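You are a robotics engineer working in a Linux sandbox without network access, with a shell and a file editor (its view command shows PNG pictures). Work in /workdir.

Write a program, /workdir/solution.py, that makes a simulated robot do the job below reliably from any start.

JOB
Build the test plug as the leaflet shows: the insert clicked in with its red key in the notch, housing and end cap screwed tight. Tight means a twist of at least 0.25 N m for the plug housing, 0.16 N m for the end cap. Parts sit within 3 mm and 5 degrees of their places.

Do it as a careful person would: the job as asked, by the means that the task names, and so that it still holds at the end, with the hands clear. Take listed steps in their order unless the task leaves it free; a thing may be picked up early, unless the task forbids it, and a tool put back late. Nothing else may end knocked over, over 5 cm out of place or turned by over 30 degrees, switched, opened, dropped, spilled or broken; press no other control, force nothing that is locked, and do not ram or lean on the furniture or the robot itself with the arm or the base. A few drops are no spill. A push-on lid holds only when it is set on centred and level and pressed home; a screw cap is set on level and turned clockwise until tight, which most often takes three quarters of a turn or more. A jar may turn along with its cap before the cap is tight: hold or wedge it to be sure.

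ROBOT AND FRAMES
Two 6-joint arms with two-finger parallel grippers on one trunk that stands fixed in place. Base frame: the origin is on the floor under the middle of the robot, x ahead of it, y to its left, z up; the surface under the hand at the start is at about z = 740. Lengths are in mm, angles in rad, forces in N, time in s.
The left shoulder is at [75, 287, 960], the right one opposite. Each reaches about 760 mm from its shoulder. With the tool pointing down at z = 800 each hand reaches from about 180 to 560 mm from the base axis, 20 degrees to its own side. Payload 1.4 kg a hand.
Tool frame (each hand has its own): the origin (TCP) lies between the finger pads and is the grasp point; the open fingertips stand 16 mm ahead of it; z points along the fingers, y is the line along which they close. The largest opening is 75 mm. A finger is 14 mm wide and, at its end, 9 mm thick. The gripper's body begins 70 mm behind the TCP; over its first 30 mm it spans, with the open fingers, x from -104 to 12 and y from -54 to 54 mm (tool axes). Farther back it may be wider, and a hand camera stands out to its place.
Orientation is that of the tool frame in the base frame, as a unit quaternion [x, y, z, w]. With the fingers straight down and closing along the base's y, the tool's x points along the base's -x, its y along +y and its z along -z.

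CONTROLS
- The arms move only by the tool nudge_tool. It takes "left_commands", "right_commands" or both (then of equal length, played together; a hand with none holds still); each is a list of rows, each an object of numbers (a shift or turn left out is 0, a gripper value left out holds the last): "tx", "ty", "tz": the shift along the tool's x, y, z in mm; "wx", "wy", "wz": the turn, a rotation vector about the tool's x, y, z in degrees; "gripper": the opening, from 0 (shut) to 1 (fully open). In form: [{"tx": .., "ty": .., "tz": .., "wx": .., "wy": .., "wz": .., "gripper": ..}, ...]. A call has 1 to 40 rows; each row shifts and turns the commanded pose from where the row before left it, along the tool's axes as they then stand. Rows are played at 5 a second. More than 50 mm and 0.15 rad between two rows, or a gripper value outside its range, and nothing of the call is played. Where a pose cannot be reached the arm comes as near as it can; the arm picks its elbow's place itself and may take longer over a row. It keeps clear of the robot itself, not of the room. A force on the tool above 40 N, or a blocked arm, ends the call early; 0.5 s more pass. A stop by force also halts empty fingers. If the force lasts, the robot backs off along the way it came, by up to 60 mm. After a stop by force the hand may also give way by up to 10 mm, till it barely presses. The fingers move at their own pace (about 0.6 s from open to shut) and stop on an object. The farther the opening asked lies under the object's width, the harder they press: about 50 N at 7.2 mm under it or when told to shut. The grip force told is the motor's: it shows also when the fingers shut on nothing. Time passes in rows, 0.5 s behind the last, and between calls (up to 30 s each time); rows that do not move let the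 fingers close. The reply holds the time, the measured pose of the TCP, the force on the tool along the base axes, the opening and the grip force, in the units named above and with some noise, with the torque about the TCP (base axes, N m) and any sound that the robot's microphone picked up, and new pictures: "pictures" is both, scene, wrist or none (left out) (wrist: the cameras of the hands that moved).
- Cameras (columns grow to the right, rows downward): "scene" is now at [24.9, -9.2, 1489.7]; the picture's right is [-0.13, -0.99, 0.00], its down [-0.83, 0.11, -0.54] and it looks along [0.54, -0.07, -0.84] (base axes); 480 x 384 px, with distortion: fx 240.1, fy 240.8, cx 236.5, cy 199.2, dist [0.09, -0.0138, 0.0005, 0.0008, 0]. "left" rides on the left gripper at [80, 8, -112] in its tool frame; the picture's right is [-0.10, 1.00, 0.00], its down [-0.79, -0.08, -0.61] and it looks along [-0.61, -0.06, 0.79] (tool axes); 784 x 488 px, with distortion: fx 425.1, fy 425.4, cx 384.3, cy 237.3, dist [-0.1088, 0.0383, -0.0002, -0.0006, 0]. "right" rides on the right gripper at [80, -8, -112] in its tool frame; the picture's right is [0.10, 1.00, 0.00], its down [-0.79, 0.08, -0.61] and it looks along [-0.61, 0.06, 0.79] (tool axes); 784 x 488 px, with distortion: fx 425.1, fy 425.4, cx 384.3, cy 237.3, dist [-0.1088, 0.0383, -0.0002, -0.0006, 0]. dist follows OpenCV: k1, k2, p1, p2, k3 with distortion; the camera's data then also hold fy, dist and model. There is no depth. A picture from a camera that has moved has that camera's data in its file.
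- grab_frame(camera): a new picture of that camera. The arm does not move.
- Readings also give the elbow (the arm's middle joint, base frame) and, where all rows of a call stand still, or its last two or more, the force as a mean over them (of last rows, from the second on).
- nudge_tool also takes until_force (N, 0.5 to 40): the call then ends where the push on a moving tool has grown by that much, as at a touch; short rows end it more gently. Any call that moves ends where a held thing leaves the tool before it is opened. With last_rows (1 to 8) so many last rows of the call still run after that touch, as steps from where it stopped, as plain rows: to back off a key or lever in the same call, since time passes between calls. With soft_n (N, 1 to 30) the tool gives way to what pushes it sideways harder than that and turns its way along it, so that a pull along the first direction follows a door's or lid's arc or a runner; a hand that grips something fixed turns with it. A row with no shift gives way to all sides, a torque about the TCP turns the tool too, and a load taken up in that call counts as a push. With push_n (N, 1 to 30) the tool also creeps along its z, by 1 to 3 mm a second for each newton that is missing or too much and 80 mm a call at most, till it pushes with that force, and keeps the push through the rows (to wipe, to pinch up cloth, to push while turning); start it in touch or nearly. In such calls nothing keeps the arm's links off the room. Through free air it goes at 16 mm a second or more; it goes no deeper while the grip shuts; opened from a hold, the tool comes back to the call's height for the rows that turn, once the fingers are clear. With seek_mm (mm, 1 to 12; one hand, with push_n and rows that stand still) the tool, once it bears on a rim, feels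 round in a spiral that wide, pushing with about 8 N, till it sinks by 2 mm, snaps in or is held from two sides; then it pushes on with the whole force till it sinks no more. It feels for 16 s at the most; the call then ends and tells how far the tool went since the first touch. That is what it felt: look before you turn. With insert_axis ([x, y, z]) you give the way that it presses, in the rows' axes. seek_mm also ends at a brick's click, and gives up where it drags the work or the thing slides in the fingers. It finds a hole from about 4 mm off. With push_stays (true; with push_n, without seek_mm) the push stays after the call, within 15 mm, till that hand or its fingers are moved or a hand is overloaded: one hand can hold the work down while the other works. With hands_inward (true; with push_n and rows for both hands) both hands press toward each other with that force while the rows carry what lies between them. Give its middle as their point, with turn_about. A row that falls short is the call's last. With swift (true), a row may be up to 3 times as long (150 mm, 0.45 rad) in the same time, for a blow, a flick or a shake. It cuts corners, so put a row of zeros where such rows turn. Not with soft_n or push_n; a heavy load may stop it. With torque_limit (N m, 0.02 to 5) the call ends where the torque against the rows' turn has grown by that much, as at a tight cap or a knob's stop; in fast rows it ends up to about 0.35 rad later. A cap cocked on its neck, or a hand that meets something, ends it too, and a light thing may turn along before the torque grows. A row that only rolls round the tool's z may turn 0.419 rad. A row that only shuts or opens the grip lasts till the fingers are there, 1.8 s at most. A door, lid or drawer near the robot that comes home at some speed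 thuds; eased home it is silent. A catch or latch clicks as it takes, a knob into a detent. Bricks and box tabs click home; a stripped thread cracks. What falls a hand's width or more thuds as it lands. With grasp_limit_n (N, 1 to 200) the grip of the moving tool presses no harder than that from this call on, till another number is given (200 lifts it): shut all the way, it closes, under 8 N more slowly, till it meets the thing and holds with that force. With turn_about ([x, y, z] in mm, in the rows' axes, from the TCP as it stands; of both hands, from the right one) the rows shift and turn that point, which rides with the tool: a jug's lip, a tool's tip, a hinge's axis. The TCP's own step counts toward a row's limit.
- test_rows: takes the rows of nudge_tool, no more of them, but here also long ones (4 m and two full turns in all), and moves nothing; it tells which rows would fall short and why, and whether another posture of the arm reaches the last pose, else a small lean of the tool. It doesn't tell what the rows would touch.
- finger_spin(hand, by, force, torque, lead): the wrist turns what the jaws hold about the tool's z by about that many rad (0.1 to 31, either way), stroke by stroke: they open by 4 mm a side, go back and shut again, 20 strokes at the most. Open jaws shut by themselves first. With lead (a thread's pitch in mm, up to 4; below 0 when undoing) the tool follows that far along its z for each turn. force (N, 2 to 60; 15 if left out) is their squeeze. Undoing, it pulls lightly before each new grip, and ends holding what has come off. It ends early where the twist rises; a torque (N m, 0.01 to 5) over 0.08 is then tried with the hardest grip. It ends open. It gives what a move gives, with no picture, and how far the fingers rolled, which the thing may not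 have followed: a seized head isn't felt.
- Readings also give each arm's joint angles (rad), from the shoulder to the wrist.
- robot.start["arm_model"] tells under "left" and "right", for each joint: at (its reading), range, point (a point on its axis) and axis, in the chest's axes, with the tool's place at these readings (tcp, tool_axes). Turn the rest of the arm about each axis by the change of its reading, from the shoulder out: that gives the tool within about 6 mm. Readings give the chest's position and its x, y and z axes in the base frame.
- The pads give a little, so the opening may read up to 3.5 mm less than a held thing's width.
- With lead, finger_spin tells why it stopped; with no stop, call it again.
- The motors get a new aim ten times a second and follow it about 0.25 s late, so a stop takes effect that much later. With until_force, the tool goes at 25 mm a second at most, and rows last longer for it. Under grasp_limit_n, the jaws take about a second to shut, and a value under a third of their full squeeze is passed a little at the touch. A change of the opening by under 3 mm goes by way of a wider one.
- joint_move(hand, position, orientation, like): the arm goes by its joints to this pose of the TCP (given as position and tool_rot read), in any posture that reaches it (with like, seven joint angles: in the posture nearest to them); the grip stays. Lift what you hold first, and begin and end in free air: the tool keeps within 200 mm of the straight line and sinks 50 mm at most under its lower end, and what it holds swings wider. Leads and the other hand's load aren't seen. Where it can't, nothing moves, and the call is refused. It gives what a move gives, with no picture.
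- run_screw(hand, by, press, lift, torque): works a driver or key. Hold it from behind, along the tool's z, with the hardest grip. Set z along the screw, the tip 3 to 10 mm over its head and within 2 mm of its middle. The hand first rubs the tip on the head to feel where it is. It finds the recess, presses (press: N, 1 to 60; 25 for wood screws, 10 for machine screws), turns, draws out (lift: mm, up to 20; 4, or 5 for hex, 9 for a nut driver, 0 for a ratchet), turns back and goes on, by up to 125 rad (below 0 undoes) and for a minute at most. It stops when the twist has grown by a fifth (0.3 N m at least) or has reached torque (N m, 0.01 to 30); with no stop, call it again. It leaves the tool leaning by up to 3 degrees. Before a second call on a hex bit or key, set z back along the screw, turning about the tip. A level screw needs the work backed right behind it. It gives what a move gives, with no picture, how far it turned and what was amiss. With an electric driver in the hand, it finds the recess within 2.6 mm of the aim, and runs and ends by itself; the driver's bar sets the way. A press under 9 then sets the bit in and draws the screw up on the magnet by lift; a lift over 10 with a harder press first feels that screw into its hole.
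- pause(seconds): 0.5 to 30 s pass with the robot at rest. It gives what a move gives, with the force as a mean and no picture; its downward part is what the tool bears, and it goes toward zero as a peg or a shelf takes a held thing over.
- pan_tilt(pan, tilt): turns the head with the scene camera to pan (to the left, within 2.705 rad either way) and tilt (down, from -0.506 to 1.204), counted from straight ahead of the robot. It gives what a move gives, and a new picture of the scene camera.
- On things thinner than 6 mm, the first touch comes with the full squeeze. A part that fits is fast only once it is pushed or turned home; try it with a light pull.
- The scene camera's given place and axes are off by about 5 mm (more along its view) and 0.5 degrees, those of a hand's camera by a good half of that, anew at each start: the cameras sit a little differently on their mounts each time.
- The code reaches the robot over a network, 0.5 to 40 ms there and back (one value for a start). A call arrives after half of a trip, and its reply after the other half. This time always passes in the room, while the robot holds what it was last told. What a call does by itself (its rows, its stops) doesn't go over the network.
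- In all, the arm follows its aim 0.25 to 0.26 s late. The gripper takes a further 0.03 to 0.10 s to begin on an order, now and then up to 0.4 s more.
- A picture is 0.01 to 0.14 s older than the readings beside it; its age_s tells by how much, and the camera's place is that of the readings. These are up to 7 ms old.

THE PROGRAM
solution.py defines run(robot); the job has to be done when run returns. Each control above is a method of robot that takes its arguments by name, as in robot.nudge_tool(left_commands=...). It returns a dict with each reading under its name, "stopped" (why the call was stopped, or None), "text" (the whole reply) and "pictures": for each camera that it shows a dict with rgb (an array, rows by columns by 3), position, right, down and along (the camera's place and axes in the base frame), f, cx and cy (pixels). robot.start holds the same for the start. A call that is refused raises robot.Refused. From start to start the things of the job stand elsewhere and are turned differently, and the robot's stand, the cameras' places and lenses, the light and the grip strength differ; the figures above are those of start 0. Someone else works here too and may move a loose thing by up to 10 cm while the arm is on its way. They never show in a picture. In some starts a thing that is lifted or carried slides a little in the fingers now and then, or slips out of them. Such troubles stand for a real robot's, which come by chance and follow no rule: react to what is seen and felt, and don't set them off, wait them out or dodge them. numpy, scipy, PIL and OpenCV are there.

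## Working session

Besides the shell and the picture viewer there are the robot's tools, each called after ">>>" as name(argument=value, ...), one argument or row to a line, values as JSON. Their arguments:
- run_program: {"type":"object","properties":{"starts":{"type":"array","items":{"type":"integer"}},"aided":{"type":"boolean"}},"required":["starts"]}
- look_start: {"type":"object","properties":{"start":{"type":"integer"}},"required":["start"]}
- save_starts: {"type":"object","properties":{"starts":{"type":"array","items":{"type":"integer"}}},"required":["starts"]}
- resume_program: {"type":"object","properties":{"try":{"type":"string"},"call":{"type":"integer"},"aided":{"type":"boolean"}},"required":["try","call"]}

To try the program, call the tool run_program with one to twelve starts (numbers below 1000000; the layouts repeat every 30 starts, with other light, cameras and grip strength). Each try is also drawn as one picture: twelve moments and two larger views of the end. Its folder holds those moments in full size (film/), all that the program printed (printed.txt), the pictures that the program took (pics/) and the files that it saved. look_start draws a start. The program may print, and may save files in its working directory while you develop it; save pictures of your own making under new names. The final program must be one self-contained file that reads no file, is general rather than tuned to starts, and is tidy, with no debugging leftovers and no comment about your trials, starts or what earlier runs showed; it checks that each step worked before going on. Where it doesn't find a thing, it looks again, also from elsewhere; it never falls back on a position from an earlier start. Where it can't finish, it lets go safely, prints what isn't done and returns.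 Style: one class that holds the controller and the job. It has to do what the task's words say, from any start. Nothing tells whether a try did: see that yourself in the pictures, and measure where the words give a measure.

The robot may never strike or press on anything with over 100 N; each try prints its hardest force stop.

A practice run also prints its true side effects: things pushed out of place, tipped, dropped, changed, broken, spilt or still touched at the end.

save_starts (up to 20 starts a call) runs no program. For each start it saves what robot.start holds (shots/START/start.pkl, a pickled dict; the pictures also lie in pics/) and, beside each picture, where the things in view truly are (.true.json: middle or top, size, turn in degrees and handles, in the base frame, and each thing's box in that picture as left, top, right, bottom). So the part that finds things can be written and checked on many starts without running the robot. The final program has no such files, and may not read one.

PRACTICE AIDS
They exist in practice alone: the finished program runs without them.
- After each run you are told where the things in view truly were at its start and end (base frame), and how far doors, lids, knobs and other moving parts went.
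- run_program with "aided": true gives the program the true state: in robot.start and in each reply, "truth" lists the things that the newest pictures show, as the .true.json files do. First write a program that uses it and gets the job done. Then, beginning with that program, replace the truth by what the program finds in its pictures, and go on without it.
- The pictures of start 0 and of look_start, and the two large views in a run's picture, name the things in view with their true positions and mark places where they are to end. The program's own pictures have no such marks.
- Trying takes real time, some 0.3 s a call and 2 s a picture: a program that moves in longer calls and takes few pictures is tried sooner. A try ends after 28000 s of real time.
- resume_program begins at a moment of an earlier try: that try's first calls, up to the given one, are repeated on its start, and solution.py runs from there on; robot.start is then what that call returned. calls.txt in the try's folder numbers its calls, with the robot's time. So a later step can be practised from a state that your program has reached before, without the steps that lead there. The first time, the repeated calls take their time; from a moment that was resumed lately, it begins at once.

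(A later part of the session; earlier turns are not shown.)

```bash
cd /workdir && grep -h -E "slack|ERR|!" runs/033_*/out.txt | cut -c1-150
```

```text
left 3 [-0.7 -0.2  0.6  0.5  0.4  0.4] [  5.2 -14.9   0. ] slack [-0.5 -0.8  0.4] [-0.  -0.1  0.1] 10 39s
right 3 [-1.3  0.7 -0.2  2.3  0.   2.4] [  0.5 -18.4   0. ] slack [-0.1  0.4  0.2] [0.  0.2 0. ] 17 59s
   ! 28 ["right hand out of reach, approached as far as the arm can: row 11 (row 11: the arm would meet the robot's body; short by 8.0 mm and 0.017 ra
left 3 [-0.5 -0.2  0.5 -0.4 -2.5 -1.2] [ 9.3 -8.3  0. ] slack [-0.7 -0.2  0.8] [-0.1 -0.  -0.1] 10 45s
right 3 [-1.4  0.1  0.5  0.9 -2.5 -0.9] [10.6 -4.6  0. ] slack [ 0.2 -0.5 -0.6] [0.  0.  0.1] 17 71s
left 3 [-0.8 -0.2  0.3 -1.3 -1.4  1.2] [  7.4 -12.1   0. ] slack [-0.1 -0.7  0.1] [ 0.  -0.2  0.2] 10 39s
right 3 [-0.2  0.  -0.1 -0.7  1.2  0.4] [  7.1 -12.5   0. ] slack [ 0.3 -0.1  0.1] [ 0.1 -0.1  0.1] 17 68s
left 3 [-0.1  0.1 -0.  -1.9  0.3  0.1] [ 3.4 -2.7  0. ] slack [0.1 0.2 1.9] [-0.   0.  -0.3] 10 44s
right 3 [-2.   0.4 -0.5  1.1 -0.7  1.1] [-3.5 -8.5  0. ] slack [-0.4  0.3  0.2] [-0.1 -0.3 -0. ] 17 73s
left 3 [-0.7  0.2  0.1  2.2  0.2 -2.4] [-10.1  -5.2   0. ] slack [-0.8 -0.1  0.9] [-0.2  0.  -0. ] 10 47s
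right 3 [ 1.7 -0.4  0.4 -1.7  1.4  1.3] [-6.9 -2.1  0. ] slack [-0.4 -0.1 -0.1] [ 0.1  0.  -0.1] 17 69s
left 3 [-0.8  0.3  0.1  0.3 -0.  -1.7] [-3.2  4.6  0. ] slack [-0.  -0.2 -0.5] [ 0.  -0.1  0. ] 10 42s
right 3 [-0.6  0.4 -0.4  1.8  0.2 -0.4] [-12.   -2.1   0. ] slack [-0.7 -0.3  0.7] [-0.1 -0.1 -0. ] 17 64s
left 3 [-0.7 -0.1  0.4  0.2 -1.  -1.5] [ 3.3 -8.3  0. ] slack [-0.5 -0.3  0.7] [-0.2  0.1 -0.1] 10 50s
right 3 [-0.1  0.2 -0.   0.7  0.8  0.2] [  1.4 -10.7   0. ] slack [ 0.3  0.  -0.4] [0.  0.1 0.1] 17 75s
left 3 [-0.5 -0.  -0.1  0.2  1.3  1.8] [-1.7  1.1  0. ] slack [-0.8 -0.4  0.5] [-0.4 -0.1 -0. ] 10 40s
right 3 [ 0.3 -0.4  1.3 -2.6 -1.4  3.5] [1.5 6.7 0. ] slack [-1.  -1.5  3. ] [0.1 0.6 0.6] 17 76s
left 3 [-0.7  0.4  0.1  3.9  0.7  0.4] [-24.4   3.3   0. ] slack [-0.5 -0.   0.6] [-0.2 -0.1  0.1] 10 34s
right 3 [ 2.4 -0.1  0.2 -2.1  1.4  2. ] [-15.2  13.4   0. ] slack [0.1 0.6 0.1] [0.2 0.1 0.1] 17 65s
left 3 [-0.  -0.3  0.4 -1.  -0.6  0.9] [11.6 -7.6  0. ] slack [1.  0.1 0.5] [ 0.1 -0.6 -0. ] 10 38s
right 3 [-0.3  0.1 -0.1  1.2  1.2 -2.6] [  8.6 -10.6   0. ] slack [ 0.6 -0.1  0.3] [-0.1  0.2  0. ] 17 69s
```

```bash
cd /workdir && wc -l dev/*.py && cat dev/vis.py
```

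```text
    52 dev/arm.py
    20 dev/armerr.py
    42 dev/ba0.py
    64 dev/base0.py
    61 dev/cal.py
    14 dev/collect.py
    19 dev/collect2.py
   279 dev/ctl.py
    11 dev/data.py
    22 dev/dbg.py
   166 dev/exp.py
    44 dev/fing.py
    41 dev/fixshape.py
    28 dev/geo.py
    21 dev/jo.py
    22 dev/jo2.py
    29 dev/kin.py
    27 dev/mont.py
    10 dev/ov.py
    36 dev/parts.py
    12 dev/plant.py
    22 dev/plant2.py
    16 dev/plant3.py
    11 dev/prof.py
    13 dev/pv.py
    25 dev/ringcal.py
    40 dev/room.py
   168 dev/scene.py
    52 dev/shape.py
    15 dev/summ.py
     8 dev/t1.py
    14 dev/t2.py
    19 dev/tscene.py
    12 dev/tscene2.py
    12 dev/tscene3.py
   400 dev/vis.py
   376 dev/vis_old.py
  2223 total
from types import SimpleNamespace

import cv2
import numpy as np
from scipy.ndimage import gaussian_filter1d
from scipy.optimize import least_squares
from scipy.spatial.transform import Rotation

UP = np.array([0.0, 0.0, 1.0])

# Colour mixes (of red, green, blue) that are higher inside an edge than outside it.
ANY = (0.0, 0.0, 0.0)
BRIGHT = (0.33, 0.34, 0.33)
DARK = (-0.33, -0.34, -0.33)
BLUE = (-1.0, 0.0, 1.0)
NOT_BLUE = (1.0, 0.0, -1.0)
ORANGE = (1.0, 0.0, -1.0)
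GREEN = (-0.7, 1.4, -0.7)
RED = (1.0, -1.0, 0.0)


def frame(position=(0, 0, 0), rotvec=(0, 0, 0)):
    """A pose as a 4 x 4 matrix; arrays of positions or turns give an array of poses."""
    position, rotvec = np.broadcast_arrays(np.asarray(position, float), np.asarray(rotvec, float))
    pose = np.zeros(position.shape[:-1] + (4, 4))
    pose[..., :3, :3] = Rotation.from_rotvec(np.array(rotvec).reshape(-1, 3)).as_matrix().reshape(pose[..., :3, :3].shape)
    pose[..., :3, 3], pose[..., 3, 3] = position, 1
    return pose


def frame_of_axes(position, axes):
    return frame(position, Rotation.from_matrix(np.array(axes, float).T).as_rotvec())


def inverse(pose):
    out = np.array(pose)
    out[..., :3, :3] = np.swapaxes(pose[..., :3, :3], -1, -2)
    out[..., :3, 3:] = -out[..., :3, :3] @ pose[..., :3, 3:]
    return out


def apply(pose, points):
    points = np.asarray(points, float) @ np.swapaxes(pose[..., :3, :3], -1, -2)
    return points + (pose[:3, 3] if pose.ndim == 2 else pose[..., None, :3, 3])


def turn_of(pose):
    return Rotation.from_matrix(pose[..., :3, :3].reshape(-1, 3, 3)).as_rotvec().reshape(pose.shape[:-2] + (3,))


def unit(vectors):
    vectors = np.asarray(vectors, float)
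    return vectors / np.maximum(np.linalg.norm(vectors, axis=-1, keepdims=True), 1e-9)


def make_view(picture):
    """A picture with its colour cast and brightness evened out, and its camera's data."""
    rgb = picture["rgb"].astype(np.float32)
    sample = rgb[::4, ::4].reshape(-1, 3)
    level = sample.mean(axis=1)
    white = np.median(sample[(level >= np.percentile(level, 60)) & (level <= np.percentile(level, 90))], axis=0)
    pose = frame_of_axes(picture["position"], [picture[axis] for axis in ("right", "down", "along")])
    return SimpleNamespace(rgb=rgb * (200.0 / np.maximum(white, 20.0)).astype(np.float32), pose=pose,
                           focal=np.array([picture["f"], picture.get("fy", picture["f"])]),
                           centre=np.array([picture["cx"], picture["cy"]]),
                           dist=np.array(picture.get("dist", np.zeros(5)), float),
                           hidden=np.zeros(rgb.shape[:2], np.uint8))


def project(view, points):
    """Pixels of points that are given in the camera's axes."""
    depth = np.maximum(points[..., 2], 1.0)
    x, y = np.clip(points[..., 0] / depth, -1.5, 1.5), np.clip(points[..., 1] / depth, -1.5, 1.5)
    k1, k2, p1, p2, k3 = view.dist
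    r = x * x + y * y
    gain = 1 + r * (k1 + r * (k2 + r * k3))
    bent = np.stack([x * gain + 2 * p1 * x * y + p2 * (r + 2 * x * x),
                     y * gain + p1 * (r + 2 * y * y) + 2 * p2 * x * y], axis=-1)
    return bent * view.focal + view.centre


def rays(view, pixels):
    """Directions of pixels in the camera's axes."""
    pixels = np.asarray(pixels, float)
    out = np.concatenate([(pixels - view.centre) / view.focal, np.ones(pixels.shape[:-1] + (1,))], axis=-1)
    for _ in range(10):
        out[..., :2] += (pixels - project(view, out)) / view.focal
    return out


def sample(image, pixels, border=0, order=cv2.INTER_LINEAR):
    flat = pixels.reshape(-1, 2).astype(np.float32)
    pad = -len(flat) % 1024
    grid = np.pad(flat, ((0, pad), (0, 0))).reshape(-1, 1024, 2)
    out = cv2.remap(image, grid, None, order, borderMode=cv2.BORDER_CONSTANT, borderValue=(border,) * 4)
    return out.reshape((-1,) + image.shape[2:])[:len(flat)].reshape(pixels.shape[:-1] + image.shape[2:])


# An outline is an array with one row for each edge point:
# place (3), direction along the edge (3), direction out of it (3), colour mix (3), weight (1).

def edge_rows(points, along, outward, colour, weight):
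    rows = np.empty((len(points), 13))
    rows[:, 0:3], rows[:, 3:6], rows[:, 6:9], rows[:, 9:12], rows[:, 12] = points, along, outward, colour, weight
    return rows


def line_edge(start, end, outward, colour, weight=1.0, spacing=2.5):
    start, end = np.array(start, float), np.array(end, float)
    count = max(2, int(np.linalg.norm(end - start) / spacing))
    share = (np.arange(count)[:, None] + 0.5) / count
    return edge_rows(start + share * (end - start), unit(end - start), outward, colour, weight)


def box_edge(x0, x1, y0, y1, z, colour, weight=1.0, trim=1.5):
    return np.vstack([line_edge((x0, y0 + trim, z), (x0, y1 - trim, z), (-1, 0, 0), colour, weight),
                      line_edge((x1, y0 + trim, z), (x1, y1 - trim, z), (1, 0, 0), colour, weight),
                      line_edge((x0 + trim, y0, z), (x1 - trim, y0, z), (0, -1, 0), colour, weight),
                      line_edge((x0 + trim, y1, z), (x1 - trim, y1, z), (0, 1, 0), colour, weight)])


def circle_edge(radius, z, colour, weight=1.0, count=40, centre=(0, 0)):
    angle = (np.arange(count) + 0.5) * 2 * np.pi / count
    out = np.stack([np.cos(angle), np.sin(angle), 0 * angle], axis=1)
    return edge_rows(out * radius + (*centre, z), np.cross(UP, out), out, colour, weight)


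def flank_edge(eye, low, high, colour, weight=1.0):
    """The two sides of a cone between (radius, z) pairs, as seen from the eye."""
    slope = (high[0] - low[0]) / (high[1] - low[1])
    cosine = (low[0] + slope * (eye[2] - low[1])) / max(np.hypot(eye[0], eye[1]), 1e-6)
    if abs(cosine) > 0.95:
        return np.empty((0, 13))
    sides = []
    for sign in (-1, 1):
        angle = np.arctan2(eye[1], eye[0]) + sign * np.arccos(cosine)
        out = np.array([np.cos(angle), np.sin(angle), 0.0])
        sides.append(line_edge(out * low[0] + low[1] * UP, out * high[0] + high[1] * UP, out, colour, weight, 2.0))
    return np.vstack(sides)


def facing(rows, eye):
    """Above 0 where the edge's outer side is turned toward the eye."""
    return np.sum(rows[:, 6:9] * unit((eye - rows[:, :3]) * (1, 1, 0)), axis=1)


def in_sight(rows, eye, solid):
    """The rows that the thing itself does not cover."""
    steps = np.cumsum(np.linspace(0.8, 3.5, 36))[:, None, None]
    return rows[~solid(rows[:, :3] + steps * unit(eye - rows[:, :3])).any(axis=0)]


def in_tube(points, outer, inner=None):
    """Whether points lie in a turned body, whose walls are lists of (radius, z)."""
    radius, z = np.hypot(points[..., 0], points[..., 1]), points[..., 2]
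    outer = np.array(outer, float)
    inside = (z > outer[0, 1] + 0.2) & (z < outer[-1, 1] - 0.2) & (radius < np.interp(z, outer[:, 1], outer[:, 0]) - 0.25)
    if inner is not None:
        inner = np.array(inner, float)
        inside &= radius > np.interp(z, inner[:, 1], inner[:, 0]) + 0.25
    return inside


def on_picture(view, pose, rows):
    """Pixels and outward normals of outline rows, for a thing at this pose in the camera's axes."""
    pixels = project(view, apply(pose, rows[:, :3]))
    along = unit(project(view, apply(pose, rows[:, :3] + 0.1 * rows[:, 3:6])) - pixels)
    normal = along[:, ::-1] * (1, -1)
    outward = project(view, apply(pose, rows[:, :3] + 0.1 * rows[:, 6:9])) - pixels
    return pixels, normal * np.where(np.sum(normal * outward, axis=1) < 0, -1, 1)[:, None]


def contrast(slope, colours):
    """How much a change of colour along the outward normal looks like the edge that is sought."""
    signed = -np.sum(slope * colours, axis=-1)
    plain = np.sqrt(np.mean(slope ** 2, axis=-1))
    return np.where(np.any(colours != 0, axis=-1), np.maximum(signed, 0), plain)


def find_edges(view, pixels, normals, colours, reach):
    """For each point the offset along its normal to the likeliest edge, that edge's strength, and if it is in view."""
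    offsets = np.arange(-2 * np.ceil(reach) - 5, 2 * np.ceil(reach) + 5.1) / 2
    across = pixels[:, None] + offsets[None, :, None] * normals[:, None]
    along = normals[:, None, ::-1] * (1, -1)
    profile = sum(sample(view.rgb, across + step * along, order=cv2.INTER_CUBIC) for step in (-1, 0, 1)) / 3
    sharp = np.sqrt(np.mean(gaussian_filter1d(profile, 1.3, axis=1, order=1) ** 2, axis=-1))
    strength = np.minimum(2 * sharp, contrast(5 * gaussian_filter1d(profile, 2.5, axis=1, order=1), colours[:, None]))
    strength[:, :4] = strength[:, -4:] = 0
    covered = cv2.dilate(sample(view.hidden, across, 1, cv2.INTER_NEAREST), np.ones((1, 7), np.uint8)) > 0
    peak = (sharp >= np.roll(sharp, 1, 1)) & (sharp > np.roll(sharp, -1, 1)) & ~covered
    merit = peak * strength / (strength + 8) * np.exp(-0.5 * (offsets / (0.7 * reach)) ** 2)
    best, index = np.clip(merit.argmax(axis=1), 4, len(offsets) - 5), np.arange(len(pixels))
    before, top, after = (sharp[index, best + step] for step in (-1, 0, 1))
    shift = np.clip(0.5 * (before - after) / np.minimum(before - 2 * top + after, -1e-6), -0.5, 0.5)
    return (offsets[best] + shift / 2, np.where(merit[index, best] > 0, strength[index, best], 0),
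            ~covered[:, len(offsets) // 2])


def turned_shape(profile, colour):
    """A turned part. Its profile goes round the section, outside upward: (radius, z, crease colour, weight)."""
    corners = np.array([row[:2] for row in profile], float)
    section = np.zeros((400, 160), np.uint8)
    cv2.fillPoly(section, [np.round((corners + (1, 1)) * 64).astype(np.int32)], 1, shift=4)
    section = cv2.erode(section, np.ones((3, 3), np.uint8)) > 0

    def solid(points):
        column = np.clip(4 * np.hypot(points[..., 0], points[..., 1]) + 4.5, 0, 159).astype(int)
        return section[np.clip(4 * points[..., 2] + 4.5, 0, 399).astype(int), column]

    return SimpleNamespace(profile=profile, corners=corners, colour=colour, solid=solid,
                           radius=corners[:, 0].max(), height=corners[:, 1].max())


def turned_rows(shape, eye):
    """All circles and flanks of a turned part, with the direction in which each points out of the material."""
    rows, bisectors = [], []
    sides = np.roll(shape.corners, -1, axis=0) - shape.corners
    normals = unit(sides[:, ::-1] * (1, -1))
    for i, (radius, z, colour, weight) in enumerate(shape.profile):
        if weight > 0:
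            rows.append(circle_edge(radius, z, colour, weight))
            bisector = unit(normals[i] + normals[i - 1])
            bisectors.append(rows[-1][:, 6:9] * bisector[0] + UP * bisector[1])
        if radius > 0 and sides[i, 1] > 3:
            rows.append(flank_edge(eye, shape.corners[i], shape.corners[i] + sides[i], ANY))
            bisectors.append(rows[-1][:, 6:9])
    return np.vstack(rows), np.vstack(bisectors)


def turned_outline(shape, eye, mask=False):
    rows, bisectors = turned_rows(shape, eye)
    toward = unit(eye - rows[:, :3])
    steps = np.cumsum(np.linspace(0.6, 3.0, 36))[:, None, None]
    seen = ~shape.solid(rows[:, :3] + steps * toward).any(axis=0)
    free = ~shape.solid(rows[:, :3] + 0.5 * bisectors - steps * toward).any(axis=0)
    free &= np.sum(bisectors * rows[:, 6:9], axis=1) > 0
    rows[free, 6:9], rows[free, 9:12], rows[free, 12] = bisectors[free], shape.colour, 1.0
    return (rows, seen) if mask else rows[seen]


def slopes(view, blur):
    smooth = cv2.GaussianBlur(view.rgb, (0, 0), blur)
    clear = (cv2.dilate(view.hidden, np.ones((5, 5), np.uint8)) == 0)[..., None] * np.float32(blur / 8)
    return cv2.Sobel(smooth, -1, 1, 0) * clear, cv2.Sobel(smooth, -1, 0, 1) * clear


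def match_shifts(view, pose, rows, shifts, gradient):
    """How well the outline matches the picture when the thing is shifted (camera's axes) by each of shifts."""
    _, normals = on_picture(view, pose, rows)
    pixels = project(view, apply(pose, rows[:, :3]) + shifts[:, None])
    right, down = (sample(image, pixels) for image in gradient)
    nx, ny = (normals[:, i, None].astype(np.float32) for i in (0, 1))
    colours = rows[:, 9:12].astype(np.float32)
    strength = np.maximum(contrast(right * nx + down * ny, colours)
                          - np.sqrt(np.mean((down * nx - right * ny) ** 2, axis=-1)), 0)
    return strength / (strength + 5) @ rows[:, 12] / rows[:, 12].sum()


def fit(view, outline, pose, sigma, prior=None, reaches=(6, 4, 3, 2, 1.5, 1.5), pivot=(0, 0, 0)):
    """Moves a thing's pose (camera's axes) till its outline lies on the picture's edges.

    sigma tells how far the pivot may shift, and the thing turn, from prior, along the thing's own axes.
    The result holds the pose, the share of the outline that was found, and the share that was in view.
    """
    to_pivot = frame(pivot)
    prior = (pose if prior is None else prior) @ to_pivot
    stiffness = 1 / np.array(sigma, float) ** 2
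    for reach in reaches:
        rows = outline(inverse(pose)[:3, 3])
        pixels, normals = on_picture(view, pose, rows)
        offset, strength, shown = find_edges(view, pixels, normals, rows[:, 9:12], reach)
        local = rows[:, :3] - pivot
        moves = [np.broadcast_to(axis, local.shape) for axis in np.eye(3)] + [np.cross(axis, local) for axis in np.eye(3)]
        moved = project(view, apply(pose, rows[:, :3] + 1e-4 * np.array(moves)))
        jacobian = np.sum((moved - pixels) * normals, axis=-1).T / 1e-4
        gap = inverse(pose @ to_pivot) @ prior
        pull = stiffness * np.r_[gap[:3, 3], turn_of(gap)]
        step = np.zeros(6)
        for _ in range(3):
            weight = (rows[:, 12] * shown * strength / (strength + 5) / max(0.7, 0.4 * reach) ** 2
                      / (1 + ((offset - jacobian @ step) / (0.4 * reach)) ** 2) ** 2)
            information = jacobian.T @ (jacobian * weight[:, None]) + np.diag(stiffness)
            step = np.linalg.solve(information, jacobian.T @ (weight * offset) + pull)
        pose = pose @ to_pivot @ frame(step[:3], step[3:]) @ inverse(to_pivot)
    found = strength / (strength + 2) * np.exp(-0.5 * ((offset - jacobian @ step) / 0.9) ** 2)
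    seen = np.sum(rows[:, 12] * shown)
    return SimpleNamespace(pose=pose, score=np.sum(rows[:, 12] * shown * found) / max(seen, 1e-6),
                           share=seen / rows[:, 12].sum(), spread=np.sqrt(np.diag(np.linalg.inv(information))))


def snap(view, outline, pose, span, sigma, reaches=(6, 4, 3, 2, 1.5, 1.5), height=0):
    """Seeks a thing within span (mm) of a pose across the line of sight, and fits it there."""
    sight = unit(apply(pose, height * UP))
    across = unit(np.cross(sight, (0, 1, 0)))
    step = max(0.7, span / 12)
    steps = np.arange(-span, span + 0.1, step)
    shifts = grid_of(steps, steps, (-0.7 * span, 0, 0.7 * span)) @ np.array([across, np.cross(sight, across), sight])
    ratings = match_shifts(view, pose, outline(inverse(pose)[:3, 3]), shifts, slopes(view, 2 * step))
    return fit(view, outline, frame(shifts[ratings.argmax()]) @ pose, sigma, pose, reaches, height * UP)


FINGER_TIP, FINGER_HEEL, FINGER_ROOT = (5.2, 0.15, 16.0), (-5.3, 0.1, 15.8), (-43.8, 0.4, -27.7)
FINGER_NAIL, FINGER_KNEE = (6.2, 2.6, 16.0), (6.0, 7.7, -11.6)


def finger_points(points, side, opening):
    return (np.array(points) + (0, opening / 2, 0)) * (1, side, 1)


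def finger_outline(opening):
    rows = []
    for side in (-1, 1):
        tip, heel, root, nail, knee = finger_points(
            [FINGER_TIP, FINGER_HEEL, FINGER_ROOT, FINGER_NAIL, FINGER_KNEE], side, opening)
        for start, end, first, last, count, outward in ((tip, heel, 0.2, 0.8, 4, (0, -side, 0)),
                                                        (heel, root, 0.05, 0.4, 10, (0, -side, 0)),
                                                        (nail, knee, 0.1, 0.9, 16, (0, side, 0)),
                                                        (tip, nail, 0.3, 0.7, 3, (1, 0, 0))):
            points = start + np.linspace(first, last, count)[:, None] * (end - start)
            rows.append(edge_rows(points, unit(end - start), outward, DARK, 1.0))
    return np.vstack(rows)


def grid_of(xs, ys, zs):
    return np.stack(np.meshgrid(xs, ys, zs), axis=-1).reshape(-1, 3)


def find_mount(view, mount, opening):
    """The hand camera's true place in the tool's axes, from where the fingertips stand in its picture."""
    rows, tool = finger_outline(opening), inverse(mount)
    shifts = grid_of(np.arange(-9, 9.1, 0.5), np.arange(-9, 9.1, 0.5), np.arange(-9, 9.1, 3))
    first = frame(shifts[match_shifts(view, tool, rows, shifts, slopes(view, 1.5)).argmax()]) @ tool
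    result = fit(view, lambda eye: rows, first, (3, 3, 3, 0.005, 0.005, 0.005), tool, (4, 3, 2, 1.5, 1.5))
    return inverse(result.pose), result.score


def hide(view, points, margin):
    """Marks the convex hull of points (camera's axes) as covered."""
    hull = cv2.convexHull(np.round(project(view, points)).astype(np.int32))
    cv2.fillConvexPoly(view.hidden, hull, 1)
    cv2.polylines(view.hidden, [hull], True, 1, 2 * margin + 1)


def hide_gripper(view, mount, opening):
    for side in (-1, 1):
        for points in ([FINGER_TIP, FINGER_HEEL, FINGER_NAIL, FINGER_KNEE, FINGER_ROOT],
                       [FINGER_KNEE, FINGER_ROOT, (8, 25, -53), (8, 25, -70), (-60, 0, -60), (6, 0, -70)]):
            hide(view, apply(inverse(mount), finger_points(points, side, opening)), 2)
    hide(view, apply(inverse(mount), grid_of((9, -40), (-62, 62), (-59, -72))), 2)


# The fixture's frame: the origin on the plug's axis at the foot of the plate, x toward the label and the notch.
FOOT, PLATE, BLOCK, FLANGE, RIM = 2.8, 8.0, 32.3, 59.1, 72.4

SHAPES = {
    "insert": turned_shape([(-1, 0, ANY, 0), (12.96, 0, ANY, 0.5), (12.96, 37.6, ANY, 0.5), (9.2, 37.6, ANY, 0.3),
                            (9.2, 42.6, ANY, 0.5), (-1, 42.6, ANY, 0)], BLUE),
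    "sleeve": turned_shape([(9.53, 0, DARK, 0.4), (12.57, 0, ANY, 0.5), (12.57, 21.0, ANY, 0.7), (9.53, 21.0, DARK, 1.5)], ANY),
    "housing": turned_shape([(17, 0, ANY, 0), (21, 0, ANY, 0.5), (21, 31.7, ANY, 0), (17, 49.2, ANY, 1), (12.08, 49.2, ANY, 0),
                             (12.08, 61.4, ANY, 1), (8.93, 61.4, ANY, 1.5), (8.93, 46, ANY, 0)], ANY),
    "cap": turned_shape([(-1, 0, ANY, 0), (16.9, 0, ANY, 0.5), (16.9, 15.2, ANY, 0.3), (15.05, 19.4, ANY, 0.7),
                         (-1, 19.4, ANY, 0)], ORANGE),
}
SEATS = {"ring": 59.1, "insert": 50.2, "sleeve": 87.7, "housing": 63.7, "cap": 112.8}


def ring_outline(eye):
    middle = circle_edge(19.03, 2.05, GREEN)
    across = unit(np.cross(middle[:, 3:6], eye - middle[:, :3]))
    return np.vstack([edge_rows(middle[:, :3] + side * 2.14 * across, middle[:, 3:6], side * across, GREEN, 1.0)
                      for side in (-1, 1)])


def outline_of(name):
    return ring_outline if name == "ring" else lambda eye: turned_outline(SHAPES[name], eye)


def fixture_outline(eye, built=()):
    """The edges of the fixture, and of the parts that are built on it (a dict of their heights)."""
    built = {name: z for name, z in dict(built).items() if name in SHAPES}
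    top = box_edge(-50, 50, -65, 65, PLATE, BLUE, 1, 4)
    block = box_edge(-29.8, 29.8, -35.9, 35.9, BLOCK, NOT_BLUE, 0.7, 2)
    rows = [top[facing(top, eye) < 0], block[facing(block, eye) < 0], box_edge(34.0, 46.3, -28.2, 28.2, 9.5, BRIGHT)]
    rows += [circle_edge(1.77, 13.1, DARK, 1.5, 8, (x, y)) for x in (-38.1, 38.1) for y in (-53.15, 53.15)]
    rows += [line_edge((22, side * 2.5, BLOCK), (28.5, side * 2.5, BLOCK), (0, side, 0), RED, 1, 1.5) for side in (-1, 1)]
    rows += [circle_edge(13.25, RIM, DARK), circle_edge(16.8, RIM, ANY, 0.3)] if not built else []
    for name, z in built.items():
        part = turned_outline(SHAPES[name], eye - z * UP)
        part[:, 2] += z
        rows.append(part[part[:, 2] > RIM + 0.5])

    def solid(points):
        radius, z = np.hypot(points[..., 0], points[..., 1]), points[..., 2]
        inside = (np.abs(points[..., 0]) < 30.3) & (np.abs(points[..., 1]) < 37) & (z < BLOCK - 0.4)
        inside |= (radius < 21) & (z < FLANGE - 0.3) | (radius < 16.6) & (radius > 13.6) & (z < RIM - 0.3)
        for name, height in built.items():
            inside |= SHAPES[name].solid(points - height * UP)
        return inside

    return in_sight(np.vstack(rows), eye, solid)
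```

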